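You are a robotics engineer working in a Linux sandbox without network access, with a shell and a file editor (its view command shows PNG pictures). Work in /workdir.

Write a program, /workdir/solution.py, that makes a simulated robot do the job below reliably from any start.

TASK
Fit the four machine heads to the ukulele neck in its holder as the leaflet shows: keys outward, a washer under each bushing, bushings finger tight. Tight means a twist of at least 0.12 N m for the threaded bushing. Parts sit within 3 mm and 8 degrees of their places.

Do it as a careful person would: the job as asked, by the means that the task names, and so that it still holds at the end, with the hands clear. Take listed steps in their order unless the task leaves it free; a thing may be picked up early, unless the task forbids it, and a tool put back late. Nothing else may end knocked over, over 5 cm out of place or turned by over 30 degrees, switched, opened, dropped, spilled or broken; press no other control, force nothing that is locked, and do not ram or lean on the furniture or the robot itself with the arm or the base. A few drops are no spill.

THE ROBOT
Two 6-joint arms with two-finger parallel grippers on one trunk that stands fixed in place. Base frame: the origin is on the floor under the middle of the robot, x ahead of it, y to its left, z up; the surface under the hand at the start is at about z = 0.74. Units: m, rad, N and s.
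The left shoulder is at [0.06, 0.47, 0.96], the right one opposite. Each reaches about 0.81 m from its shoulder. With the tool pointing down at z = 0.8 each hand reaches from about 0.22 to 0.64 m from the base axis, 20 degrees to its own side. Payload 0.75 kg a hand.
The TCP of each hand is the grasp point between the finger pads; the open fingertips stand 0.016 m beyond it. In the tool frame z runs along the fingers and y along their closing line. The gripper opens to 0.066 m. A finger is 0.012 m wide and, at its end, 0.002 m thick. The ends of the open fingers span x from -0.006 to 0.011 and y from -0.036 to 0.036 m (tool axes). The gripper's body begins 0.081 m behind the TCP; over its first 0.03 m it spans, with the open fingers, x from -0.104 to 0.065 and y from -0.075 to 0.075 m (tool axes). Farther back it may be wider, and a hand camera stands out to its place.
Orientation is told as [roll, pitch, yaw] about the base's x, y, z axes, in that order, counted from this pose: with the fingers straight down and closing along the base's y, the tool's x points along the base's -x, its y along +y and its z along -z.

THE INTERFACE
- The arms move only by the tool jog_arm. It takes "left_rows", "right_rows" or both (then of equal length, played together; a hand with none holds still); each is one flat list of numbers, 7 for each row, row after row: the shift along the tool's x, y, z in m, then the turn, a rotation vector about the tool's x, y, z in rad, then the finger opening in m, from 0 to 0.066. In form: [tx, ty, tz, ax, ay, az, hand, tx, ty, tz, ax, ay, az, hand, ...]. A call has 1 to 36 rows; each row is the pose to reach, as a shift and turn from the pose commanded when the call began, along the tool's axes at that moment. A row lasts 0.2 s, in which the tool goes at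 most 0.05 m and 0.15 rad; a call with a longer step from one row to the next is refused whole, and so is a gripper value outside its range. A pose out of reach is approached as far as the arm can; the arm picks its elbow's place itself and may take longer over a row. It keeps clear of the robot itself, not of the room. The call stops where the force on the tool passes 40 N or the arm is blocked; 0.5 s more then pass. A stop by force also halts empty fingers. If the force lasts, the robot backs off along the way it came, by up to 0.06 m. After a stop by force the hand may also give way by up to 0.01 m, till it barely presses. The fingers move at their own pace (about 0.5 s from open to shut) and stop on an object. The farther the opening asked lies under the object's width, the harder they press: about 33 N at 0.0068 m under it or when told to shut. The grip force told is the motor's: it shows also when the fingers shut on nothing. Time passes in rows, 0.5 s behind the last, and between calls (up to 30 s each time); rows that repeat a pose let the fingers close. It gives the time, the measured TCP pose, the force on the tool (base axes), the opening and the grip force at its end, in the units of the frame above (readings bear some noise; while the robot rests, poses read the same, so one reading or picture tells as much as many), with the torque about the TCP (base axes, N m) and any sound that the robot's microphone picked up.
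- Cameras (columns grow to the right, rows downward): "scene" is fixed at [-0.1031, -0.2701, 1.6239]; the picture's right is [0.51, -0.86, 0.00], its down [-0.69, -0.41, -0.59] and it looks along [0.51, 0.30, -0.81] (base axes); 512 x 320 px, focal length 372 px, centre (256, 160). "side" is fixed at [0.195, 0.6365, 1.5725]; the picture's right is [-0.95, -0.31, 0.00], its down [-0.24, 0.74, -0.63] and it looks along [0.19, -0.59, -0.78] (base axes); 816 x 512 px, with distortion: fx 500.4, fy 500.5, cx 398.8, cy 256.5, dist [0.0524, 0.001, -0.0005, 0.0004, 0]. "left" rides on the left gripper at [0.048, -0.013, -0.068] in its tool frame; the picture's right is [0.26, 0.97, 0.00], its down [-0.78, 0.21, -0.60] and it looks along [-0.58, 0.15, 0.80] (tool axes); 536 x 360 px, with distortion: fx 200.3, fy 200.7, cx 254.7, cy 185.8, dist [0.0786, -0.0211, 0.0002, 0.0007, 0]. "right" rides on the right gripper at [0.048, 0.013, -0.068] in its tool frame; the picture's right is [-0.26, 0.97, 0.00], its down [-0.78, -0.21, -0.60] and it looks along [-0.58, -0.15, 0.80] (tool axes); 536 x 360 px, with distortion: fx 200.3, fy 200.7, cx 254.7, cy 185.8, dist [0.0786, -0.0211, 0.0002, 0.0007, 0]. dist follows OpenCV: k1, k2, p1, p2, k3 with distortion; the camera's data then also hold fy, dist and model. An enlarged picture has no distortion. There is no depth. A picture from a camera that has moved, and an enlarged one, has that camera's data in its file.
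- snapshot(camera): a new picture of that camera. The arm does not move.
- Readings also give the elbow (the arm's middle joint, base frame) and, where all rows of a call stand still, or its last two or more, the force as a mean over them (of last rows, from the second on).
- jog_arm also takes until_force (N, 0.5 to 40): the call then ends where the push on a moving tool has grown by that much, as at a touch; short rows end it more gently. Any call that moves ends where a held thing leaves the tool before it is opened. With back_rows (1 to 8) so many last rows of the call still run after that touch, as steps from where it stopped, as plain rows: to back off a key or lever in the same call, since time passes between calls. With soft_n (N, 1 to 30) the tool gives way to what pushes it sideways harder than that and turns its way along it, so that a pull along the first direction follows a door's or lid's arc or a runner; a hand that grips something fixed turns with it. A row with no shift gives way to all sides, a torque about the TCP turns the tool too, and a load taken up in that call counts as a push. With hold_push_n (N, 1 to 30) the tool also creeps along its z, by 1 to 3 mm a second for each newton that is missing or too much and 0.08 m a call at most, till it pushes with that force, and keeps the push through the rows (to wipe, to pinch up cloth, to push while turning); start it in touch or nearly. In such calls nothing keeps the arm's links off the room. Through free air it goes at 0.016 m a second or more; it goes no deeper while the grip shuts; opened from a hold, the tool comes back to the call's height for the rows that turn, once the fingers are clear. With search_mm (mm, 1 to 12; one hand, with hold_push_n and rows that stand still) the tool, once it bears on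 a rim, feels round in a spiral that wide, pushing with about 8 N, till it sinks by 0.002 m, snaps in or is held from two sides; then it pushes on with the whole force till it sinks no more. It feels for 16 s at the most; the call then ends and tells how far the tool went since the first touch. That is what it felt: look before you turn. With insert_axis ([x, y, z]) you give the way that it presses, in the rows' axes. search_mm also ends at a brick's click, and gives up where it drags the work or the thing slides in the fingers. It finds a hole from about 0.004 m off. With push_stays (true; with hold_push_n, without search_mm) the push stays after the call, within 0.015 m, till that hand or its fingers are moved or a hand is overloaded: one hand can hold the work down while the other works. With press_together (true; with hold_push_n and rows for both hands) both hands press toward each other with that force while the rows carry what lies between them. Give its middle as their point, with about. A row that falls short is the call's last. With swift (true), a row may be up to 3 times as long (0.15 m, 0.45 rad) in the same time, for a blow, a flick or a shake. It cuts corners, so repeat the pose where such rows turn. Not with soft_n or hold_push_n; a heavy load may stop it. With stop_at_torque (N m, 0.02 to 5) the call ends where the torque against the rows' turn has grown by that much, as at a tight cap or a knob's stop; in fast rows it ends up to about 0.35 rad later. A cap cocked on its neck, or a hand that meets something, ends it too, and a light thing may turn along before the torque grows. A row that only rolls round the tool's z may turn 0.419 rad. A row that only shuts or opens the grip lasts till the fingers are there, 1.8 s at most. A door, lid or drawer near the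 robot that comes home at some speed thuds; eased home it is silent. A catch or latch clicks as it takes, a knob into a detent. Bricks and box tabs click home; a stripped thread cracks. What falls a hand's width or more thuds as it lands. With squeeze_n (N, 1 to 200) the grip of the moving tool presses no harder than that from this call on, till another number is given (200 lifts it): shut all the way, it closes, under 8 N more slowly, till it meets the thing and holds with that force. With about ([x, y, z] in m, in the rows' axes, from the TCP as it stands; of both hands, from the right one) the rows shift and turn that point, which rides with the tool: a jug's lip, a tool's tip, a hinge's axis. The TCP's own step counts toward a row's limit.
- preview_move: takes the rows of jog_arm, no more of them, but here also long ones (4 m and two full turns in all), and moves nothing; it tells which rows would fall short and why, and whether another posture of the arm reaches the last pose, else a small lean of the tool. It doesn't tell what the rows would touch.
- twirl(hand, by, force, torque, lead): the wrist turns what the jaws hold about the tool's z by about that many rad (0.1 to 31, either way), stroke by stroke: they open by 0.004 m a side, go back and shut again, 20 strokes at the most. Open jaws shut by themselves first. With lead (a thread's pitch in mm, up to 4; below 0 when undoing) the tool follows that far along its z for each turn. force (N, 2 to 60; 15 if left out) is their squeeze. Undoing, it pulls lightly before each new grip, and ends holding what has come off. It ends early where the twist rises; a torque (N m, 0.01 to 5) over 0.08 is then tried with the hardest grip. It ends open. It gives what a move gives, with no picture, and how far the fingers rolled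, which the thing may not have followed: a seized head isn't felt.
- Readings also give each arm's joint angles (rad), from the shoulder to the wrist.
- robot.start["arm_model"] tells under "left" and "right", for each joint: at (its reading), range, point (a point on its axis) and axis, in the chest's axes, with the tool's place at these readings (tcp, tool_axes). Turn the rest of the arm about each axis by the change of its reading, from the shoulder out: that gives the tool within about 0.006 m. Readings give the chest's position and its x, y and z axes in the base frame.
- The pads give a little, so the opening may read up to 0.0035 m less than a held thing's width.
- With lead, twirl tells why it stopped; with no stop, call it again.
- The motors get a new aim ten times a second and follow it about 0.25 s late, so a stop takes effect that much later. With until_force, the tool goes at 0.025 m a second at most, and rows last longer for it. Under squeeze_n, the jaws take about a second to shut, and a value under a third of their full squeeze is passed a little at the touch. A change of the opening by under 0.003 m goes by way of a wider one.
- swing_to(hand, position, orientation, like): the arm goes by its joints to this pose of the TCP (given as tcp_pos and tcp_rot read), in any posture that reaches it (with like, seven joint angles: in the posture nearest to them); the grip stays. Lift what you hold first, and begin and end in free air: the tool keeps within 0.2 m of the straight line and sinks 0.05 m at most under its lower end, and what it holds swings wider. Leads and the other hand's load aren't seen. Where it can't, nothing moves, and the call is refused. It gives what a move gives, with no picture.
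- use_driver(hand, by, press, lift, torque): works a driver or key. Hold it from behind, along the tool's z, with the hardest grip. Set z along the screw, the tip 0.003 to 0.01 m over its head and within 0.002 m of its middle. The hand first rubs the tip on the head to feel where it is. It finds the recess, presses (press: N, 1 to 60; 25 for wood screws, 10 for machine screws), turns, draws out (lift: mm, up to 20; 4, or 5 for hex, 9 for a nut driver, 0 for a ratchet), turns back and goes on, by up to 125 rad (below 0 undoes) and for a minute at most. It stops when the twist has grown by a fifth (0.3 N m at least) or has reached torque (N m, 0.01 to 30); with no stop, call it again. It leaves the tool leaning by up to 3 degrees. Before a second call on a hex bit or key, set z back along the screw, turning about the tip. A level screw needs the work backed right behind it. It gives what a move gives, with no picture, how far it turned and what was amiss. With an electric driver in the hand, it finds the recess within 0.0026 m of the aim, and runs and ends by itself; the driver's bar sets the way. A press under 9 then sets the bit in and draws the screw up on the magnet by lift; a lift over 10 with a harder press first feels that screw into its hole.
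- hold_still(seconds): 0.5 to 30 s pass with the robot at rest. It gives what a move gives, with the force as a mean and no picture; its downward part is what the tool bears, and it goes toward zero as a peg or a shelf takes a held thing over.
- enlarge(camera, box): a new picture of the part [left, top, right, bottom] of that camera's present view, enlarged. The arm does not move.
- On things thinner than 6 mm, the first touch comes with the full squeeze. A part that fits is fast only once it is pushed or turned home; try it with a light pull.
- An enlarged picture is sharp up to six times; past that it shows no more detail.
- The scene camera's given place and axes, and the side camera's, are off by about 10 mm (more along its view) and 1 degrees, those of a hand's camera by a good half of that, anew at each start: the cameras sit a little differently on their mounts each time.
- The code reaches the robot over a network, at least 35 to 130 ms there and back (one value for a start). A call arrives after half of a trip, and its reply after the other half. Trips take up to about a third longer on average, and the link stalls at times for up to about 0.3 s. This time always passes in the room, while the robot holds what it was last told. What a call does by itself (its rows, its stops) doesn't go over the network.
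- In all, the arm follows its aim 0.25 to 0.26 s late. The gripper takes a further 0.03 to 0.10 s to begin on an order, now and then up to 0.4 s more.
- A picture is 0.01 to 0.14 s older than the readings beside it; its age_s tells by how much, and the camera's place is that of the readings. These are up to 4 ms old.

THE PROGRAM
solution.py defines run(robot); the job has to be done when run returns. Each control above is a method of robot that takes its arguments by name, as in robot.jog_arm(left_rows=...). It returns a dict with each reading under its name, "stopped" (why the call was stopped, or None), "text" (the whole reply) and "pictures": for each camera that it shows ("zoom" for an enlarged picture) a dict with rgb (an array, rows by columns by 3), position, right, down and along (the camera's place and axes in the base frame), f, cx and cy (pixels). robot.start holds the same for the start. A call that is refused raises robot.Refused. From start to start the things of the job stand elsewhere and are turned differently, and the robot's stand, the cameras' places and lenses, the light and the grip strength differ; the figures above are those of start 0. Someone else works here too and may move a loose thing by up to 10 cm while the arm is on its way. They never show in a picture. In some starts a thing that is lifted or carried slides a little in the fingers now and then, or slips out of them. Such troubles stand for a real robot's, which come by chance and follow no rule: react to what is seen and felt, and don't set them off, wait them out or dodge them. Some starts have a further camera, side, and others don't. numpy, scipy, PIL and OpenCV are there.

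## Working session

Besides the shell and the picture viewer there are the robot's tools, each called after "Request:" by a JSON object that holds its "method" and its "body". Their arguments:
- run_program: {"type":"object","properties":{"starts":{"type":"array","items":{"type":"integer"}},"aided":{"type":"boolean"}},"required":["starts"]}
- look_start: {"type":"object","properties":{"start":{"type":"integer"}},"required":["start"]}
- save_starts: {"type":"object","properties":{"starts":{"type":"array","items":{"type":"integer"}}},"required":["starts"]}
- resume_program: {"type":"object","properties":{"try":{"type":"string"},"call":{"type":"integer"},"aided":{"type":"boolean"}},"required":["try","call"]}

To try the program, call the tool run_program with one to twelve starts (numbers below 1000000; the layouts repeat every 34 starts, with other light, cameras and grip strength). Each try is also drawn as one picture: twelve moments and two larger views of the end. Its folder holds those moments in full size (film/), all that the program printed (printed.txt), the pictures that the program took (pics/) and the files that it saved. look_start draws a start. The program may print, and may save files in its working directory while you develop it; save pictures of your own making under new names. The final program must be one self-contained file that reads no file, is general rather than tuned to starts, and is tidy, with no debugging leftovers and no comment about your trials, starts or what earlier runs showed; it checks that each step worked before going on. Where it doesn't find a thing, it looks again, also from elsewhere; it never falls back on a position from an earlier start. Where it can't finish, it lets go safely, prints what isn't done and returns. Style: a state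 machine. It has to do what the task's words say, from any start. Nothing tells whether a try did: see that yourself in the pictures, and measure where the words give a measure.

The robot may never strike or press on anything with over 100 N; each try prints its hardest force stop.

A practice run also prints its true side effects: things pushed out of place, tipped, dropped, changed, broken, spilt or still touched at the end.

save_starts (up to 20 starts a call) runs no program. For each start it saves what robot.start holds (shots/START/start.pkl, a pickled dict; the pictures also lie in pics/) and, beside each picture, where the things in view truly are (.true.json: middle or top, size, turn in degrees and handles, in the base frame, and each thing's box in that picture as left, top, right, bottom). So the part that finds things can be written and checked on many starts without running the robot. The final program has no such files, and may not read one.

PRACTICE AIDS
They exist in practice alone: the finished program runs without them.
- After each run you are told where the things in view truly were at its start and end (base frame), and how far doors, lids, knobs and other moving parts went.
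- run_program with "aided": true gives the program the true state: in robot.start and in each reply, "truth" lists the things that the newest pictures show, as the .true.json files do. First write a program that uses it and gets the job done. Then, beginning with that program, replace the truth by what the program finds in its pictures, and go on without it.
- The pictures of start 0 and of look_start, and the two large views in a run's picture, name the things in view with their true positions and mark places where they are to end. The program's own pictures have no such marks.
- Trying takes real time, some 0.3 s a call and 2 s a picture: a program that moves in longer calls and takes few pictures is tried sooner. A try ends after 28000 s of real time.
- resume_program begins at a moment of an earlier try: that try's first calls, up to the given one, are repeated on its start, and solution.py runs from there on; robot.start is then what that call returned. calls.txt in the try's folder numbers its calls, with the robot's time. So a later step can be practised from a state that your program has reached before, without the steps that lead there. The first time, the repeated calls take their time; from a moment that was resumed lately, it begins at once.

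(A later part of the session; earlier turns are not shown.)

```bash
cd /workdir && sed -n 250,275p src/p8*; cat src/p4*
```

```text
        point = goal[:3, 3] + Z * 0.02
        tools = self.vantages(watcher, point, (0.2, 0.24), (14,), range(-40, 41, 10), range(0, 50, 5))
        tools = tools[(tools[:, :3, 3] - point) @ goal[:3, 0] > 0.04]
        if not len(tools):
            raise Setback("the other hand can't watch the neck")
        self.out.add(watcher)
        watcher.grip(WIDE)
        self.travel(watcher, tools[tools[:, 2, 2].argmin()], blind=True)

        def height_seen():
            arm.held = inverse(arm.tool) @ self.sight_neck(watcher, arm, arm.load)
            return arm.load[2, 3] - goal[2, 3]

        def lower(height, hover):
            """Takes the neck to a height over its seat, and returns by how much it is seen to stay above that."""
            self.bring(arm, goal, height, 0.004, learn=float(height > entry))
            if hover and arm.load[2, 3] - goal[2, 3] < height + 5 * MM:
                arm.hover(goal[:3, 3] + Z * height, arm.held[:3, 3], 0.6 * MM)
            return height_seen() - height

        height_seen()
        for height, hover in ((entry + 5 * MM, True), (entry + 4 * MM, True), (entry - 6 * MM, False), (12 * MM, True)):
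            if lower(height, hover) > 5 * MM and height < entry:
                raise Setback("the neck catches on the posts")
        for _ in range(4):
            lower(11 * MM, True)
# ---------------------------------------------------------------------------------------------
# Arms
# ---------------------------------------------------------------------------------------------

JOINTS = [0, 1, 3, 4, 5, 6]
SHOULDER = np.eye(6)[1]
DOWN = np.diag([-1.0, 1.0, -1.0])
WIDE = 0.066
# The length of the upper arm and of the forearm, and the least slope that the shoulder allows the former.
LINK, LOWEST = 0.303, 0.21
# How far friction makes each joint trail its command.
TRAIL = np.array([1.8, 14.0, 6.0, 2.5, 3.0, 3.0]) * 1e-3


class Setback(Exception):
    """A step did not work out; the job goes on from what it then finds."""


def attitude(yaw, tilt=0.0):
    """The tool's axes with the closing line level and the fingers tilted away from the camera."""
    return turn(Z * yaw) @ turn(-Y * tilt) @ DOWN


class Chain:
    """The kinematics of one arm: its joints' axes and its tool's pose at the readings zero."""

    def __init__(self, zero, points, axes, tool):
        self.zero, self.points, self.axes, self.tool = zero, points, axes, tool
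        self.skew = np.cross(np.eye(3), axes[:, None])
        self.shoulder, self.hand = points[1], norm(tool[:3, 3] - points[4])

    def forward(self, q):
        """The tool's pose, and its Jacobian in base axes."""
        angle = (q - self.zero)[:, None, None]
        links = np.tile(np.eye(4), (6, 1, 1))
        links[:, :3, :3] += np.sin(angle) * self.skew + (1 - np.cos(angle)) * self.skew @ self.skew
        links[:, :3, 3] = self.points - np.einsum("nij,nj->ni", links[:, :3, :3], self.points)
        for i in range(1, 6):
            links[i] = links[i - 1] @ links[i]
        M = links[5] @ self.tool
        axes = np.einsum("nij,nj->ni", links[:, :3, :3], self.axes)
        points = np.einsum("nij,nj->ni", links[:, :3, :3], self.points) + links[:, :3, 3]
        return M, np.hstack([np.cross(axes, M[:3, 3] - points), axes]).T

    def error(self, q, goal):
        M, J = self.forward(q)
        return np.r_[goal[:3, 3] - M[:3, 3], turn_vector(goal[:3, :3] @ M[:3, :3].T)], J

    def solve(self, goal, q):
        for _ in range(20):
            error, J = self.error(q, goal)
            step = np.linalg.solve(J.T @ J + 1e-6 * np.eye(6), J.T @ error)
            q = q + step * min(1.0, 0.3 / (abs(step).max() + 1e-9))
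            q[2] = max(q[2], 0.3)
            if abs(step).max() < 1e-4:
                break
        return q


class Model:
    """Where an arm's tool and camera truly are at given readings.

    The errors are six joint offsets, four sags under gravity, the camera's mount and each joint's seat.
    """

    SPREAD = np.r_[np.array([1, 1, 1, 3, 3, 3]) * DEG, [1 * DEG] * 4, [6 * MM] * 3, [0.6 * DEG] * 3,
                   [0.5 * MM] * 3, [0.5 * DEG] * 3, ([0.5 * MM] * 3 + [0.15 * DEG] * 3) * 5]

    def __init__(self, chain, mount, errors):
        self.offsets, self.sags, self.eye = errors[:6], np.r_[0, errors[6:10], 0], mount @ nudge(errors[10:16])
        M, points, axes = np.eye(4), [], []
        for point, axis, seat in zip(chain.points, chain.axes, errors[16:].reshape(6, 6)):
            M = M @ pose(point) @ nudge(seat) @ pose(-point)
            points.append(carry(M, point))
            axes.append(M[:3, :3] @ axis)
        self.chain = Chain(chain.zero, np.array(points), np.array(axes), M @ chain.tool)

    def bend(self, q):
        """What the links' true angles have beyond the readings q."""
        return self.offsets + self.sags * self.chain.forward(q)[1][2]

    def forward(self, q):
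        return self.chain.forward(q + self.bend(q))

    def solve(self, goal, near):
        bend = self.bend(near)
        links = self.chain.solve(goal, near + bend)
        return links - self.bend(links - bend)


class Arm:
    """One arm, driven in true poses: it makes up for its model's errors and its joints' friction."""

    def __init__(self, robot, side):
        start = robot.start
        self.robot, self.side, self.sign = robot, side, 1 if side == "left" else -1
        chest, told = pose(start["chest position"], np.array(start["chest axes"]).T), start["arm_model"][side]
        zero, points, axes = (np.array(told[name])[JOINTS] for name in ("at", "point", "axis"))
        self.chain = Chain(zero, carry(chest, points), unit(axes) @ chest[:3, :3].T,
                           chest @ squared(told["tcp"], told["tool_axes"]))
        self.read(start)
        self.command, self.lead, self.opening = self.q.copy(), np.zeros(6), min(self.gap, WIDE)
        self.part = self.held = self.picked_at = None
        self.lens = start["pictures"][side]
        self.mount = inverse(self.chain.forward(self.q)[0]) @ camera_pose(self.lens)
        self.model = Model(self.chain, self.mount, 0 * Model.SPREAD)

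    def read(self, reply):
        """Takes in the joint readings, sharpened by the finer reading of the tool's place."""
        roll, pitch, yaw = reply[self.side + "_tcp_rot"]
        R = turn(Z * yaw) @ turn(Y * pitch) @ turn(X * roll) @ DOWN
        self.q = np.array(reply[self.side + "_joint angles"])[JOINTS]
        self.gap = reply[self.side + "_finger_gap"]
        error, J = self.chain.error(self.q, pose(reply[self.side + "_tcp_pos"], R))
        weighted = J.T * np.array([100, 100, 100, 1, 1, 1])
        self.q = self.q + np.linalg.solve(weighted @ J + 0.2 * np.eye(6), weighted @ error)

    @property
    def tool(self):
        return self.model.forward(self.q)[0]

    @property
    def load(self):
        """The pose of the part that the hand holds."""
        return self.tool @ self.held

    @property
    def eye(self):
        """The camera's pose in the tool frame."""
        return self.model.eye

    def wrist(self, tool):
        """The wrist's middle, from the shoulder."""
        return tool[..., :3, 3] - self.chain.hand * tool[..., :3, 2] - self.chain.shoulder

    def twist(self, tool):
        """The tool's yaw about its own axis, counted from the arm's bearing."""
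        upright = swing(tool[:3, 2], -Z) @ tool[:3, :3]
        return wrap(heading(-upright[:, 0]) - heading(self.wrist(tool)))

    def spare(self, tools):
        """How much farther out the wrist can go before the elbow is nearly straight or the shoulder is at its end."""
        wrist = self.wrist(tools)
        out = np.maximum(norm(wrist[..., :2]) - LINK * np.cos(LOWEST), 0)
        down = np.maximum(LINK * np.sin(LOWEST) - wrist[..., 2], 0)
        return np.minimum(2 * LINK - 6 * MM - norm(wrist), LINK - np.hypot(out, down))

    def reaches(self, tools, margin=0.0):
        """Which of these tool poses the arm takes well away from its limits."""
        wrist = self.wrist(tools)
        span = norm(wrist)
        out = unit(wrist * [1, 1, 0])
        slope = np.arcsin(wrist[..., 2] / span) - np.arccos(np.minimum(span / (2 * LINK), 1))
        forearm = out * np.cos(slope)[..., None] + Z * np.sin(slope)[..., None]
        across = np.cross(Z, out)
        under = np.cross(across, forearm)
        fingers = tools[..., :3, 2]
        bent = (fingers * under).sum(-1)
        rolled = np.arctan2((fingers * across).sum(-1), bent)
        pitch_axis = unit(np.cross(forearm, fingers))
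        return ((self.spare(tools) > 6 * MM + margin) & (norm(wrist[..., :2]) > 0.17) & (span > 0.2)
                & (bent > 0.27 + 20 * margin) & (abs(rolled) < 1.1) & ((fingers * forearm).sum(-1) > -0.45)
                & ((tools[..., :3, 1] * pitch_axis).sum(-1) > np.cos(2.8 - 20 * margin)))

    def call(self, control, **options):
        try:
            reply = getattr(self.robot, control)(**options)
        except self.robot.Refused as refusal:
            raise Setback(str(refusal)) from refusal
        self.read(reply)
        return reply

    def drive(self, joints, openings=None, learn=1.0, **options):
        """Runs through a list of joint readings.

        learn is the share of the final miss that later moves make up for; in touch it must be 0.
        """
        if openings is None:
            openings = [self.opening] * len(joints)
        before, aims = self.command - self.lead, []
        for q in joints:
            moves = abs(q - before) > 2e-4
            self.lead = np.where(moves, np.sign(q - before) * TRAIL, self.lead)
            before = np.where(moves, q, before)
            aims.append(before + self.lead)
        self.send(aims, openings, **options)
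        self.command = self.command + learn * (self.q + self.lead - self.command)

    def send(self, aims, openings, **options):
        """Sends a list of joint commands as they are, but for splitting long steps and long lists."""
        pending = list(zip(aims, openings))
        while pending:
            origin = self.chain.forward(self.command)[0]
            last, before, rows = self.command, origin, []
            while pending and len(rows) < 36 and norm(six(inverse(origin) @ before)[3:]) < 2.6:
                aim, opening = pending[0]
                M = self.chain.forward(aim)[0]
                step = six(inverse(before) @ M)
                if norm(step[:3]) > 0.048 or norm(step[3:]) > 0.142:
                    pending.insert(0, ((last + aim) / 2, opening))
                    continue
                rows.append([*six(inverse(origin) @ M), opening])
                last, before = pending.pop(0)[0], M
            reply = self.call("jog_arm", **{self.side + "_rows": np.ravel(rows).tolist()}, **options)
            self.command, self.opening = last, rows[-1][6]
            short = re.findall(r"short by ([\d.]+) m", reply["text"])
            if reply["stopped"] or max(map(float, short), default=0) > 3 * MM:
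                self.command, self.lead = self.q.copy(), np.zeros(6)
                raise Setback(reply["stopped"] or f"the {self.side} arm fell short")

    def line(self, a, b, pace):
        """Poses from a to b, with the wrist in reach and the last joint away from its ends."""
        twists = self.twist(a), self.twist(b)
        spin = twists[1] + heading(self.wrist(b)) - twists[0] - heading(self.wrist(a))
        swung = norm(b[:3, 2] - a[:3, 2])
        steps = int(np.ceil(max(norm(b[:3, 3] - a[:3, 3]) / pace, np.hypot(spin, swung) / 0.115, 1)))
        upright = swing(a[:3, 2], -Z) @ a[:3, :3]
        for t in np.arange(1, steps) / steps:
            R = swing(-Z, unit(a[:3, 2] * (1 - t) + b[:3, 2] * t)) @ turn(Z * spin * t) @ upright
            yield self.within_reach(pose(a[:3, 3] * (1 - t) + b[:3, 3] * t, R))
        yield b

    def within_reach(self, tool):
        return shifted(tool, unit(self.wrist(tool) * [1, 1, 0]) * min(0.0, 1.1 * self.spare(tool)))

    def path(self, goals, pace):
        joints, here = [self.q], self.tool
        for goal in goals:
            for M in self.line(here, goal, pace):
                joints.append(self.model.solve(M, joints[-1]))
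                if norm(six(inverse(M) @ self.model.forward(joints[-1])[0])) > 0.01:
                    raise Setback(f"the way is out of the {self.side} arm's reach")
            here = goal
        return joints[1:]

    def move(self, *goals, pace=0.04, opening=None, **options):
        joints = self.path(goals, pace)
        joints.append(joints[-1])
        self.drive(joints, [self.opening if opening is None else opening] * len(joints), **options)

    def levers(self, point):
        """The Jacobian of a point of the tool frame."""
        tool, J = self.model.forward(self.q)
        J[:3] += np.cross(J[3:].T, tool[:3, :3] @ point).T
        return J

    def wrist_step(self, J, shift):
        """The joint changes by which the wrist, which has the least friction, makes a level shift."""
        return np.r_[0, 0, 0, np.linalg.solve(J[[0, 1, 5], 3:], np.r_[shift[:2], 0])]

    def sink(self, point, depth):
        """Lowers a point of the tool frame; what it meets, it presses lightly.

        The first millimetres follow the arc of the shoulder alone, which no friction can bend.
        """
        J, joints = self.levers(point), [1, 3, 4, 5]
        arc, plumb = -SHOULDER / J[2, 1], np.zeros(6)
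        plumb[joints] = np.linalg.solve(J[[0, 1, 2, 5]][:, joints], [0, 0, -1, 0])
        depths = [*np.linspace(0, depth, int(depth / (2.5 * MM)) + 2)[1:], depth, depth]
        self.drive([self.command - self.lead + arc * min(d, 6 * MM) + plumb * max(d - 6 * MM, 0) for d in depths], learn=0)

    def hover(self, target, point, within, above=0.0, height=1.5 * MM, tries=14):
        """Corrects the hand at rest until a point of the tool frame is so far above a target on the shoulder's arc."""
        made_up = np.zeros(3)
        for attempt in range(tries):
            J = self.levers(point)
            arc = J[:3, 1] / J[2, 1]
            miss = target + arc * above - carry(self.tool, point)
            aside = miss - arc * miss[2]
            log('  hover', (aside + Z * miss[2]) * -1000)  #dev
            if norm(aside) < within * (1 + attempt / tries) and abs(miss[2]) < height:
                break
            made_up += miss
            if norm(made_up) > 0.02 + norm(miss):
                raise Setback(f"something holds the {self.side} hand back")
            if norm(aside) > 3 * MM:
                self.move(shifted(self.tool, miss))
                continue
            step, aims = self.wrist_step(J, aside * (0.8 if norm(aside) > 1.5 * MM else 0.5)), []
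            if abs(miss[2]) > 0.8 * height:
                step += SHOULDER * 0.8 * (miss[2] - J[2] @ step) / J[2, 1]
                aims = [self.command - self.lead + step + SHOULDER * np.sign(step[1]) * TRAIL] * 3
            aims.append(self.command - self.lead + step)
            self.lead = np.zeros(6)
            self.send(aims, [self.opening] * len(aims))

    def grip(self, opening, **options):
        """Sets the fingers and waits for them."""
        self.send([self.command] * 2, [opening] * 2, **options)

    def lift(self, by, pace=0.01):
        self.move(self.within_reach(shifted(self.tool, Z * by)), pace=pace)

    def pixel(self, points):
        """Where points of the base frame lie in the camera's plain picture."""
        P = carry(inverse(self.tool @ self.eye), points)
        ray = P[..., :2] / np.maximum(P[..., 2:], 0.01)
        stretch = 1 + self.lens.get("dist", [0])[0] * np.minimum((ray ** 2).sum(-1, keepdims=True), 1)
        return self.lens["f"] * ray * stretch + [self.lens["cx"], self.lens["cy"]]

    def look(self, points=None):
        """A picture, enlarged round these points if there are any."""
        size = np.array(self.lens["rgb"].shape[1::-1], float)
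        low, high = np.zeros(2), size
        if points is not None:
            pixels = np.clip(self.pixel(points), 0, size)
            half = size / 2 * np.clip((np.ptp(pixels, axis=0) / size).max(), 1 / 6, 1)
            middle = np.clip((pixels.min(0) + pixels.max(0)) / 2, half, size - half)
            low, high = middle - half, middle + half
        reply = self.robot.enlarge(camera=self.side, box=[int(round(v)) for v in (*low, *high)])
        fingers = hand_solids(self.gap + 2.5 * MM * (self.part is not None))
        return View(reply["pictures"]["zoom"], self.tool @ self.eye, [(fingers, self.tool)])
```

```bash
cd /workdir && cat src/p6* src/p7*
```

```text
# ---------------------------------------------------------------------------------------------
# Parts, and the choice of grasps that gets them to their places
# ---------------------------------------------------------------------------------------------


def grasp(point, yaw, tilt, depth, roll=0.0):
    """The tool pose that has a point between the pads' middles, that far behind their ends."""
    R = attitude(yaw, tilt) @ turn(X * roll)
    return pose(np.array(point) * MM - R @ np.array([3.5, 0, 16 - depth]) * MM, R)


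def grasps(holds, yaws, tilts, rolls=(0,)):
    """Tool poses in a part's frame, with their costs. A hold is a point, a depth and a cost; a yaw has a cost too."""
    choices = list(itertools.product(holds, yaws.items(), tilts, rolls))
    return (np.array([grasp(point, yaw * DEG, tilt * DEG, depth, roll * DEG)
                      for (point, depth, _), (yaw, _), tilt, roll in choices]),
            np.array([hold[2] + yaw[1] for hold, yaw, _, _ in choices], float))


def resting(shape, down):
    """The pose of a shape that lies on the origin with that direction of its own downward."""
    R = swing(unit(down), -Z) if down[2] < 0.99 else turn(X * np.pi)
    return pose(-Z * (shape.corners @ R[2]).min(), R)


class Kind:
    """A sort of loose thing and how it is recognised.

    downs are its directions that may face the table, period is the turn after which it looks the same,
    grain is the fineness of the search for it and least the merit that a fit of it must have.
    outline is the part of its shape that is sought first.
    """

    def __init__(self, name, count, shape, downs, period, grain, least, outline=None):
        self.name, self.count, self.shape, self.outline = name, count, shape, outline or shape
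        self.period, self.grain, self.least, self.small = period * DEG, grain * MM, least, shape.size < 0.05
        self.rests = [resting(shape, down) for down in downs]
        step = min((4 if self.small else 2.4) * self.grain / shape.size, 15 * DEG)
        self.lies = [spun(rest, np.arange(0, self.period if abs(rest[2, 2]) > 0.99 else 2 * np.pi, step))
                     for rest in self.rests]

    def fit(self, view, guess):
        """The fit of a thing that lies about there."""
        pixel = norm(carry(guess, self.shape.middle) - view.camera[:3, 3]) / view.f
        reaches = np.maximum(np.array([3, 2.5, 2, 1.5, 1, 0.7, 0.7]) * self.grain, 2 * pixel) / MM
        fit = Fit([view], self.shape, guess, [3 * self.grain] * 2 + [0.5 * MM, 0.004, 0.004, 0.15], reaches)
        fit.kind, fit.evidence = self, (fit.merit - 0.25) * fit.length
        return fit

    def like(self, M, other):
        """Of the poses that look the same as M, the one most like another."""
        angle = heading(M[:3, :3].T @ other[:3, 0])
        return M @ level((0, 0, 0), angle - wrap(angle, self.period))


class Fitting(Kind):
    """A sort of part: also how it is gripped, and its heights in the holder when seated and when it enters.

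    ways are the arguments of grasps(), and keen are those that differ for a part that is hard to get at.
    flats are the headings of the faces that the fingers turn toward themselves as they shut.
    """

    def __init__(self, *looks, width, seat, entry, keen, flats=(), **ways):
        super().__init__(*looks)
        self.width, self.opening, self.narrow = width * MM, min((width + 15) * MM, WIDE), (width + 9) * MM
        self.seat, self.entry = seat * MM, (entry - seat) * MM
        self.flats = [turn(Z * angle * DEG) @ X for angle in flats]
        self.grasps, self.costs = grasps(**ways)
        self.keen_ways = {**ways, **keen}

    def keen_grasps(self):
        return grasps(**self.keen_ways)


def any_yaw(step):
    return dict.fromkeys(range(0, 360, step), 0)


BOARDS = Kind("washer board", 1, BOARD, [-Z], 360, 2.5, 0.45, Shape(BOARD.solids[:1], step=3))
HEADS = Fitting("machine head", 4, HEAD, [-Z, Y, -Y, -X, (0.668, 0, 0.744)], 360, 1.0, 0.36,
                width=9.9, seat=PLATE, entry=NEST,
                holds=[((0, 0, 36), 8, 0)], yaws=any_yaw(10), tilts=range(-70, 71, 10),
                keen=dict(holds=[((0, 0, 36), 8, 0), ((0, 0, 40), 4, 1.5)], yaws=any_yaw(5), tilts=range(-70, 71, 2)))
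NECKS = Fitting("neck", 1, NECK, [-Z], 360, 2.5, 0.6, Shape(NECK.solids[::2], step=2.5),
                width=48, seat=PLATE + BODY, entry=PLATE + POST, flats=(90, 270),
                holds=[((-157, 0, 15), 9, 0), ((-142, 0, 15), 9, 0.7), ((-172, 0, 15), 9, 0.7)],
                yaws={0: 0, 180: 0}, tilts=range(-30, 31, 5), keen=dict(rolls=np.arange(-11, 12, 2)))
WASHERS = Fitting("washer", 4, WASHER, [-Z], 10, 0.7, 0.6,
                  width=21, seat=PLATE + BODY + HEADSTOCK, entry=PLATE + POST,
                  holds=[((0, 0, 0.8), 2.5, 0), ((0, 0, 0.8), 0.3, 3)], yaws=any_yaw(10), tilts=range(-45, 46, 5),
                  keen=dict(yaws=any_yaw(5), tilts=range(-50, 51, 2)))
BUSHINGS = Fitting("bushing", 4, BUSHING, [-Z, Z, Y, (0, 0.931, -0.366)], 60, 0.7, 0.42,
                   width=17, seat=PLATE + BODY + HEADSTOCK + WASHER_TOP - BARREL, entry=PLATE + POST,
                   flats=range(30, 360, 60), holds=[((0, 0, 10.2), 4, 0), ((0, 0, 6), 4, 1.5)],
                   yaws={yaw: yaw % 60 / 20 for yaw in range(0, 360, 30)}, tilts=range(-180, 180, 5),
                   keen=dict(holds=[((0, 0, 10.2), 4, 0), ((0, 0, 6), 4, 1.5), ((0, 0, 12), 3, 0.5), ((0, 0, 12.5), 1, 2)],
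                             yaws=any_yaw(5), tilts=range(-180, 180, 2)))
FITTINGS = HEADS, NECKS, WASHERS, BUSHINGS
# The board is easily taken to lie the other way round, and one fret for another.
MIX_UPS = {BOARDS: spun(np.eye(4), (0, np.pi)), NECKS: [pose(X * shift * MM) for shift in range(-30, 31, 10)]}


class Part:
    """A thing with its pose; once it is fitted, post is the number of its post.

    merit tells how well it was seen at the last close look, and sight from which direction.
    """

    def __init__(self, kind, M):
        self.kind, self.pose, self.post, self.tight = kind, M, None, False
        self.merit, self.sight = 0.0, Z

    @property
    def body(self):
        return self.kind.shape.solids, self.pose

    @property
    def middle(self):
        return carry(self.pose, self.kind.shape.middle)


def effort(arm, tools, gaps, terrain, slack=0.0):
    """How awkward each of these tool poses is; infinite where it can't be taken. Slack cuts into the margins."""
    cost = np.full(tools.shape[:-2], np.inf)
    upright = (tools[..., 2, 2] < -np.cos(56 * DEG + 20 * slack)) & (abs(tools[..., 2, 1]) < np.sin(12 * DEG))
    keys = np.round(tools[upright].reshape(-1, 16) @ np.sqrt(np.arange(16.0) + np.pi), 12)
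    _, first, same = np.unique(keys, return_index=True, return_inverse=True)
    tools, costs = tools[upright][first], np.full(len(first), np.inf)
    fit = arm.reaches(tools, 3 * MM - slack) & arm.reaches(shifted(tools, Z * 0.04), 3 * MM - slack)
    room = np.zeros(len(tools))
    for gap in gaps:
        room[fit] = np.minimum(room[fit], terrain.hand_room(tools[fit], gap, terrain.fine))
        fit &= room >= -slack / 2
    tools = tools[fit]
    costs[fit] = ((np.arccos(-tools[:, 2, 2].clip(-1, 1)) / (30 * DEG)) ** 2 + 10 * abs(tools[:, 2, 1])
                  + np.maximum(0.04 - arm.spare(shifted(tools, Z * 0.02)), 0) / 0.03
                  + sum(~arm.reaches(tools, margin * MM) for margin in (2, 0, -2, -4)) - room[fit] / MM
                  + 0.3 * (1 + (tools[:, :3, 0] * unit(arm.wrist(tools))).sum(1))
                  + 1.5 * (terrain.hand_room(tools, max(gaps), terrain.medium) < 0))
    cost[upright] = costs[same]
    return cost


Move = collections.namedtuple("Move", "cost part arm grip opening goal post", defaults=(None, None))


class Planner:
    """Finds the cheapest next move of a kind of part, on its way to a post.

    Where no grasp suits both ends, the part goes by way of stops, where it is put down and gripped anew.
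    """

    def __init__(self, arms, kind, whim=0, slack=0.0):
        self.arms, self.kind, self.grasps, self.slack = arms, kind, kind.grasps, slack
        self.costs = kind.costs + whim * np.random.default_rng(whim).random((2, len(kind.costs))) / 2
        self.holding = next((arm for arm in arms if arm.part), None)

    def efforts(self, poses, terrain):
        """The effort at each of a part's poses, for each arm and each grasp; the last is the one that is held."""
        poses, gaps = np.array(poses)[:, None], (self.kind.opening, self.kind.width)
        efforts = np.full((len(poses), 2, len(self.grasps) + 1), np.inf)
        for k, arm in enumerate(self.arms):
            efforts[:, k, :-1] = effort(arm, poses @ self.grasps, gaps, terrain, self.slack) + self.costs[k]
            if arm is self.holding:
                efforts[:, k, -1:] = effort(arm, poses @ inverse(arm.held), gaps, terrain, 6 * MM + self.slack / 2)
        return efforts

    def start(self, part, terrain):
        if not self.holding:
            return self.efforts([part.pose], terrain)[0]
        efforts = np.full((2, len(self.grasps) + 1), np.inf)
        efforts[self.arms.index(self.holding), -1] = 0
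        return efforts

    def best(self, starts, goals, post, onward):
        """The best move of one of the parts to one of the goals, from where the rest of the way costs onward."""
        moves = []
        for part, start in starts.items():
            total = start + onward
            goal, arm, grip = np.unravel_index(total.argmin(), total.shape)
            grip = self.grasps[grip % len(self.grasps)]
            moves.append(Move(total.min(), part, self.arms[arm], grip, self.kind.opening, goals[goal], post))
        return min(moves, key=lambda move: move.cost)

    def detour(self, starts, stops, between, final):
        """The best move to a stop, given the efforts there and at the final goals."""
        onward = final.min(0)
        for _ in range(4):
            by_stop = between + 4 + (between + onward).min((1, 2), keepdims=True)
            onward = np.minimum(onward, by_stop.min(0))
        return self.best(starts, stops, None, by_stop)
# ---------------------------------------------------------------------------------------------
# The bench: both arms, and what is known of the things on it
# ---------------------------------------------------------------------------------------------

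TABLE, CLUTTER = 0.74, 55 * MM
# Half the size of the patch of table that one picture is searched in.
TILE = np.array([0.075, 0.115])
# The corners of the part of the table that things may be put down on, from the holder that is screwed to it.
FREE_TABLE = np.array([(-0.24, -0.28), (0.08, 0.3)])


def around(radius):
    return np.array(list(itertools.product((-1, 1), (-1, 1), (0, 0.6)))) * radius


class Bench:
    def __init__(self, robot):
        self.arms = [Arm(robot, "left"), Arm(robot, "right")]
        self.out, self.parts = set(self.arms), []
        self.holder = self.leaflet = None
        self.surveys = 0

    def loose(self, kind):
        return [part for part in self.parts if part.kind is kind and part.post is None]

    def fitted(self, kind, post=0):
        return next((part for part in self.parts if part.kind is kind and part.post == post), None)

    def open_posts(self, kind):
        return [post for post in range(kind.count) if not self.fitted(kind, post)]

    def missing(self, kinds):
        return [kind for kind in kinds if sum(part.kind is kind for part in self.parts) < kind.count]

    def terrain(self, *without, blind=False, more=()):
        """The height map; where things may lie unseen, it is as high as they are all over."""
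        without += tuple(self.in_hand())
        bodies = [(PLATFORM, np.eye(4)), (HOLDER.solids + TAIL.solids, self.holder), (LEAFLET_STEPS, self.leaflet), *more]
        return Terrain(self.holder[2, 3] + CLUTTER * blind, bodies + [p.body for p in self.parts if p not in without])

    def travel(self, arm, goal, blind=False):
        load = carry(arm.held, arm.part.kind.shape.points[::5]) if arm.part else None
        margin = 25 * MM if blind or arm.part and arm.part.kind is NECKS else 12 * MM
        arm.move(*route(arm, goal, self.terrain(blind=blind), load, margin))

    def park(self, arm):
        if arm in self.out:
            rest = pose((0.3, 0.45 * arm.sign, 1.0), attitude(-0.2 * arm.sign))
            arm.move(arm.within_reach(shifted(arm.tool, Z * max(0.0, 0.95 - arm.tool[2, 3]))), rest)
            self.out.remove(arm)

    def use(self, arm):
        for other in self.arms:
            if other is not arm:
                self.park(other)
        self.out.add(arm)

    def vantages(self, arm, point, distances, offs, yaws, tilts):
        """The tool poses from which an arm can safely look at a point."""
        bearing = heading(point - arm.chain.shoulder)
        tools = np.array([vantage(arm, point, distance, bearing + yaw * DEG, tilt * DEG, off * DEG)
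                          for distance, off, yaw, tilt in itertools.product(distances, offs, yaws, tilts)])
        room = self.terrain(blind=True).hand_room(tools, WIDE)
        return tools[arm.reaches(tools, 0.005) & (room > 25 * MM) & (tools[:, 0, 3] > 0.17)]

    # Finding the holder and the leaflet, and calibrating the arms on the holder

    def sight_holder(self, arm, guess, rough):
        view = arm.look(carry(guess, HOLDER.solids[1].corners * (1.7 if rough else 1.05)))
        (x, y, z), yaws = guess[:3, 3], heading(guess[:, 0]) + np.arange(-12, 13, 3) * DEG
        rests = [M for rise in ((-0.012, 0, 0.012) if rough else (0,)) for M in spun(pose(Z * (z + rise)), yaws)]
        matches = Plan(view, (x - 0.05, y - 0.05), (x + 0.05, y + 0.05), z + NEST * MM, 2.5 * MM).scan(HOLDER, rests, 0.1)
        return view, Fit([view], HOLDER, matches[0][1] if matches else guess, [0.02] * 3 + [0.1] * 3,
                         [8, 6, 6, 5, 5, 4, 4, 3, 3, 2, 1.5, 1, 0.7, 0.7])

    def sight_leaflet(self, arm):
        view = arm.look(self.holder[:3, 3] + np.vstack([at(box(60, 350, -250, 450), z) for z in (0, 120)]))
        shifts = np.mgrid[0.05:0.3:0.007, -0.2:0.35:0.01, 0:1].reshape(3, -1).T
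        plane = Plan(view, (0.4, -0.6), (1.2, 0.9), self.holder[2, 3], 4 * MM, 4)
        _, match = plane.best(LEAFLET, [level(self.holder[:3, 3], yaw * DEG) for yaw in range(-130, -49, 2)], shifts)
        return Fit([view], LEAFLET, match, [0.01, 0.01, 0.003, 0.01, 0.01, 0.03], [10, 8, 6, 5, 4])

    def find_holder(self):
        """Looks for the holder and the leaflet from on high; returns the calibration that this begins."""
        arm = self.arms[0]
        self.use(arm)

        def face(point, yaw):
            arm.move(arm.within_reach(vantage(arm, point, 0.35, yaw, 12 * DEG, 19 * DEG)), opening=WIDE)

        for x, y, yaw in ((0.48, 0.06, -0.3), (0.46, -0.06, -0.6), (0.48, 0.2, -0.1), (0.4, 0.06, 0.0)):
            face(np.array([x, y, TABLE]), yaw)
            plane = Plan(arm.look(), (0.25, -0.3), (0.7, 0.35), TABLE + NEST * MM, 2.5 * MM)
            for _, match in plane.scan(HOLDER, spun(pose(Z * TABLE), np.arange(-138, -41, 4) * DEG), 0.25)[:1]:
                face(match[:3, 3], yaw)
                view, fit = self.sight_holder(arm, match, True)
                log('holder', round(_, 2), round(fit.quality, 2), fmt(fit.pose))  #dev
                if fit.quality > 0.4:
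                    calibration = Calibration(self.arms, match)
                    calibration.add(arm, view, fit)
                    self.holder = calibration.holder
                    leaflet = self.sight_leaflet(arm)
                    log('leaflet', round(leaflet.quality, 2), round(leaflet.length, 2), fmt(leaflet.pose))  #dev
                    if leaflet.quality > 0.55 and leaflet.length > 0.5:
                        self.leaflet = level((*leaflet.pose[:2, 3], TABLE), heading(leaflet.pose[:, 0]))
                        return calibration
        raise Setback("the holder and its leaflet weren't found")

    def calibrate(self):
        calibration = self.find_holder()
        beside = inverse(self.holder) @ self.leaflet
        for arm in self.arms:
            self.use(arm)
            arm.grip(WIDE)
            tools = self.vantages(arm, self.holder[:3, 3] + Z * NEST * MM, (0.17, 0.22, 0.28), (14, 24),
                                  range(-140, 141, 20), (-15, 0, 15, 30, 42))
            views = []
            for tool in varied(arm, tools, 7) + varied(arm, tools[1::2], 4):
                self.travel(arm, tool, blind=True)
                view, fit = self.sight_holder(arm, self.holder, len(views) < 2)
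                log(arm.side, 'q %.2f len %.2f' % (fit.quality, fit.length), fmt(inverse(self.holder) @ fit.pose))  #dev
                if fit.quality > 0.4 and fit.length > 0.5:
                    calibration.add(arm, view, fit)
                    self.holder, self.leaflet = calibration.holder, calibration.holder @ beside
                    views.append(view)
                if len(views) == 7:
                    break
            if len(views) < 4:
                raise Setback(f"the {arm.side} hand's camera doesn't see the holder well")
            calibration.add_fingers(arm, views)
            self.holder, self.leaflet = calibration.holder, calibration.holder @ beside
        log('chi', [norm(calibration.misses(k, calibration.values)).round(1) for k in (0, 1)], fmt(self.holder), fmt(self.leaflet))  #dev

    # Finding the loose things

    def watch(self, point, slant):
        """Takes a camera high over a point, as nearly as it can at that slant; returns its arm."""
        for arm in self.arms[::-1 if point[1] < 0.1 else 1]:
            tools = self.vantages(arm, point, (0.3,), (12,), range(-75, 76, 15), range(-20, 50, 5))
            if len(tools):
                cameras = tools @ arm.eye
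                cost = abs(np.arccos(unit(cameras[:, :3, 3] - point)[:, 2]) - slant) + 0.3 * abs(cameras[:, 0, 0])
                self.use(arm)
                if arm.opening < WIDE:
                    arm.grip(WIDE)
                self.travel(arm, tools[cost.argmin()], blind=True)
                return arm
        return None

    def ground(self, *without):
        """The height map of what a loose part may lie on."""
        return self.terrain(*without, *(part for part in self.parts if part.post is None and part.kind.small))

    def spot(self, view, kind, middle, half, ground, floor=0.0):
        """The good fits of a kind of thing in a patch of the table, at about some height over it."""
        eye, floor, fits = view.camera[:3, 3], ground.table + floor, []
        rises = np.unique(ground.heights[abs(ground.heights - floor) < 0.03]) - floor if kind.small else [0]
        plane = Plan(view, middle[:2] - half, middle[:2] + half, floor + kind.outline.middle[2], kind.grain,
                     90 if kind.small else 200)
        for lies in kind.lies:
            for score, match in plane.scan(kind.outline, [shifted(M, Z * floor) for M in lies], 0.36)[:5]:
                if kind.small and not view.grey(kind.shape, match):
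                    continue
                ray, points = (eye - match[:3, 3]) / (eye[2] - match[2, 3]), carry(match, kind.shape.points[::3])
                points[:, :2] += 0.3 * (carry(match, kind.shape.middle) - points)[:, :2]
                points[:, 2] -= points[:, 2].min() - floor
                fits += [kind.fit(view, shifted(match, ray * rise)) for rise in rises
                         if abs(ground.above(points + ray * rise, ground.heights).min()) < 1.5 * MM]
        return [fit for fit in fits if fit.merit > 0.85 * kind.least]

    def blockers(self, *without):
        return [(LEAFLET_STEPS[::3], self.leaflet)] + [p.body for p in self.parts if p.kind.small and p not in without]

    def examine(self, arm, part):
        """Takes a close look at a thing that is thought to lie there and corrects its pose; tells if it's there."""
        kind = part.kind
        view = arm.look(part.middle + (carry(part.pose, kind.shape.corners) - part.middle) * 1.15 if not kind.small
                        else part.middle + around(kind.shape.size + 0.012))
        view.blockers += self.blockers(part)
        ground = self.ground(part)
        floor = carry(part.pose, kind.shape.corners)[:, 2].min() - ground.table
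        fits = [kind.fit(view, part.pose @ mix_up) for mix_up in MIX_UPS.get(kind, [np.eye(4)])]
        fits += self.spot(view, kind, part.pose[:3, 3], 19 * kind.grain, ground, floor)
        fit = max(fits, key=lambda fit: fit.evidence)
        log('examine', kind.name, 'merit %.2f len %.0f lean %.0f' % (fit.merit, fit.length * 1000, lean(fit.pose) / DEG), part.middle * 1000, fmt(inverse(part.pose) @ kind.like(fit.pose, part.pose)), [(round(lean(f.pose) / DEG), round(float(f.merit), 2)) for f in fits] if kind is BUSHINGS else ''); snap('examine', view, (kind.shape, fit.pose))  #dev
        part.merit, part.sight = fit.merit, unit(view.camera[:3, 3] - part.middle)
        if fit.merit < kind.least or fit.length < 4 * kind.shape.size:
            return False
        part.pose = kind.like(fit.pose, part.pose)
        return True

    def second_look(self, part, arms):
        """Examines a thing from another side, where a chance likeness is gone; tells if it's there."""
        choices = []
        for arm in arms:
            tools = self.vantages(arm, part.middle, (0.2 if part.kind.small else 0.3,), (16,), range(-120, 121, 15), range(-25, 41, 5))
            sights = unit((tools @ arm.eye)[:, :3, 3] - part.middle)
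            costs = abs(norm(sights - part.sight) - 0.5) + 0.5 * norm(sights - Z) + 0.2 * (arm not in self.out)
            choices += [(cost, arm, tool) for cost, tool in zip(costs, tools)]
        if not choices:
            return False
        _, arm, tool = min(choices, key=lambda choice: choice[0])
        self.use(arm)
        self.travel(arm, tool, blind=True)
        log('SECOND LOOK', part.kind.name, 'merit %.2f' % part.merit)  #dev
        return self.examine(arm, part)

    def has_rival(self, part, others=()):
        """Whether a thing is known already, or is one too many."""
        return not self.missing([part.kind]) or part.kind.small and any(
            other.kind.small and norm((other.middle - part.middle)[:2]) < 0.012 for other in (*self.parts, *others))

    def take_stock(self, arm, view, kinds, point, half, floors=(0.0,)):
        """Adds the things that a view shows round a point and a close look bears out; returns those left in doubt."""
        view.blockers.append(self.blockers()[0])
        ground, hand = self.ground(), view.blockers[:1]
        fits = [fit for kind in kinds for floor in floors for fit in self.spot(view, kind, point, half, ground, floor)]
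        tried, doubts = [], []
        for fit in sorted(fits, key=lambda fit: -fit.evidence):
            part, view.blockers = Part(fit.kind, fit.pose), hand + self.blockers()
            if (self.has_rival(part, [other for other in tried if other.kind is part.kind])
                    or view.shows(carry(part.pose, part.kind.outline.points)).mean() < 0.75):
                continue
            tried.append(part)
            log('candidate', part.kind.name, 'merit %.2f lean %.0f' % (fit.merit, lean(fit.pose) / DEG))  #dev
            if self.examine(arm, part) and not self.has_rival(part):
                sure = not part.kind.small or part.merit > part.kind.least + (0.1 if lean(part.pose) < 5 * DEG else 0.22)
                (self.parts if sure else doubts).append(part)
        return doubts

    def find_large(self):
        """Looks for the washer board and the neck."""
        for slant, (x, y) in itertools.product((12, 28), ((0.3, -0.16), (0.3, 0.2), (0.4, 0), (0.45, -0.24), (0.42, 0.3))):
            point, kinds = np.array([x, y, self.holder[2, 3]]), self.missing((BOARDS, NECKS))
            arm = kinds and self.watch(point, slant * DEG)
            if arm:
                self.take_stock(arm, arm.look(), kinds, point + [0.04, -0.07 * (y > 0), 0], np.array([0.2, 0.25]))
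        for kind in self.missing((BOARDS, NECKS)):
            raise Setback(f"the {kind.name} wasn't found")

    def sweep(self, slant, again):
        """Looks for small parts all over the table, patch by patch, until all are found.

        A second sweep reaches farther and looks on top of the holder too.
        """
        side, point = 0.08 * again, self.holder[:3, 3]
        unseen = np.mgrid[0.19:0.78:0.02, -0.38 - side:0.34 + side:0.02, point[2]:point[2] + 1].reshape(3, -1).T
        terrain, kinds = self.terrain(), [kind for kind in (HEADS, BUSHINGS, WASHERS) if self.open_posts(kind)]
        unseen = unseen[terrain.above(unseen, terrain.heights) > (-0.07 if again else -0.03)]
        doubts = []
        while len(unseen) and self.missing(kinds):
            together = (abs(unseen[:, None, :2] - unseen[:, :2]) < TILE).all(2)
            nearest = norm(unseen - point).argmin()
            patch = together[(together.sum(1) * together[nearest]).argmax()]
            point = unseen[patch].mean(0)
            arm = self.watch(point, slant)
            if arm:
                view = arm.look(point + at(oblong(*TILE / MM + 15), 10))
                room = (unseen[:, None] + around(0.016)).reshape(-1, 3)
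                seen = view.shows(room).reshape(len(unseen), -1).all(1) & (abs(unseen - point)[:, :2] < TILE + 0.03).all(1)
                patch = seen if (seen & patch).sum() > patch.sum() / 4 else seen | patch
                log('tile', point, arm.side, round(view.f), patch.sum(), len(unseen)); snap('tile', view)  #dev
                doubts += self.take_stock(arm, view, self.missing(kinds), point, TILE + 0.035, (0.0, 0.045)[:1 + again])
            unseen = unseen[~patch]
        for part in sorted(doubts, key=lambda part: -part.merit):
            if not self.has_rival(part) and self.second_look(part, self.arms) and not self.has_rival(part):
                self.parts.append(part)

    def survey(self):
        """Finds all loose things anew."""
        self.parts = [part for part in self.parts if part.post is not None]
        self.find_large()
        for again in (False, True):
            self.sweep((12, 28, 20, 4)[self.surveys % 4] * DEG, again)
            self.surveys += 1
        log('STOCK', [(p.kind.name, np.round(p.middle * 1000).astype(int).tolist(), round(lean(p.pose) / DEG), round(float(p.merit), 2)) for p in self.parts if p.post is None])  #dev

    def stops(self, kind, steepest):
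        """Poses in which a part may be put down: washers on the board's ridges, the others on the free table."""
        board, terrain = self.loose(BOARDS)[0], self.terrain()
        if kind is WASHERS:
            ridges = [board.pose @ pose(point) for point in at(RIDGES, 18)]
            return [level(M[:3, 3], yaw) for M in ridges for yaw in np.arange(0, 360, 10) * DEG
                    if not any(part.kind.small and norm(part.middle - M[:3, 3]) < 0.025 and part not in self.in_hand()
                               for part in self.parts)]
        free = (terrain.heights <= terrain.table + MM).astype(np.uint8)
        clear = cv2.distanceTransform(free, cv2.DIST_L2, 5) * terrain.GRAIN
        low, high = self.holder[:2, 3] + FREE_TABLE
        grid = np.mgrid[max(low[0], 0.25):high[0]:0.01, low[1]:high[1]:0.01].reshape(2, -1).T
        room = clear[tuple(np.round((grid - terrain.LOW) / terrain.GRAIN).astype(int).T)] - 0.03
        merit, spots = np.where(room > 0, np.minimum(room, 0.035) - 0.15 * norm(grid - [0.33, 0]), -np.inf), []
        while len(spots) < 8 and merit.max() > -np.inf:
            spots.append(np.r_[grid[merit.argmax()], terrain.table])
            merit[norm(grid - spots[-1][:2]) < 0.07] = -np.inf
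        rests = [shifted(rest, -carry(rest, kind.shape.middle) * [1, 1, 0]) for rest in kind.rests if lean(rest) < steepest]
        poses = (level(spot, yaw) @ rest for spot in spots for rest in rests for yaw in np.arange(0, 360, 30) * DEG)
        return [M for M in poses if terrain.room(M, kind.shape.points[::5]) > -MM]

    def in_hand(self):
        return [arm.part for arm in self.arms if arm.part]
```

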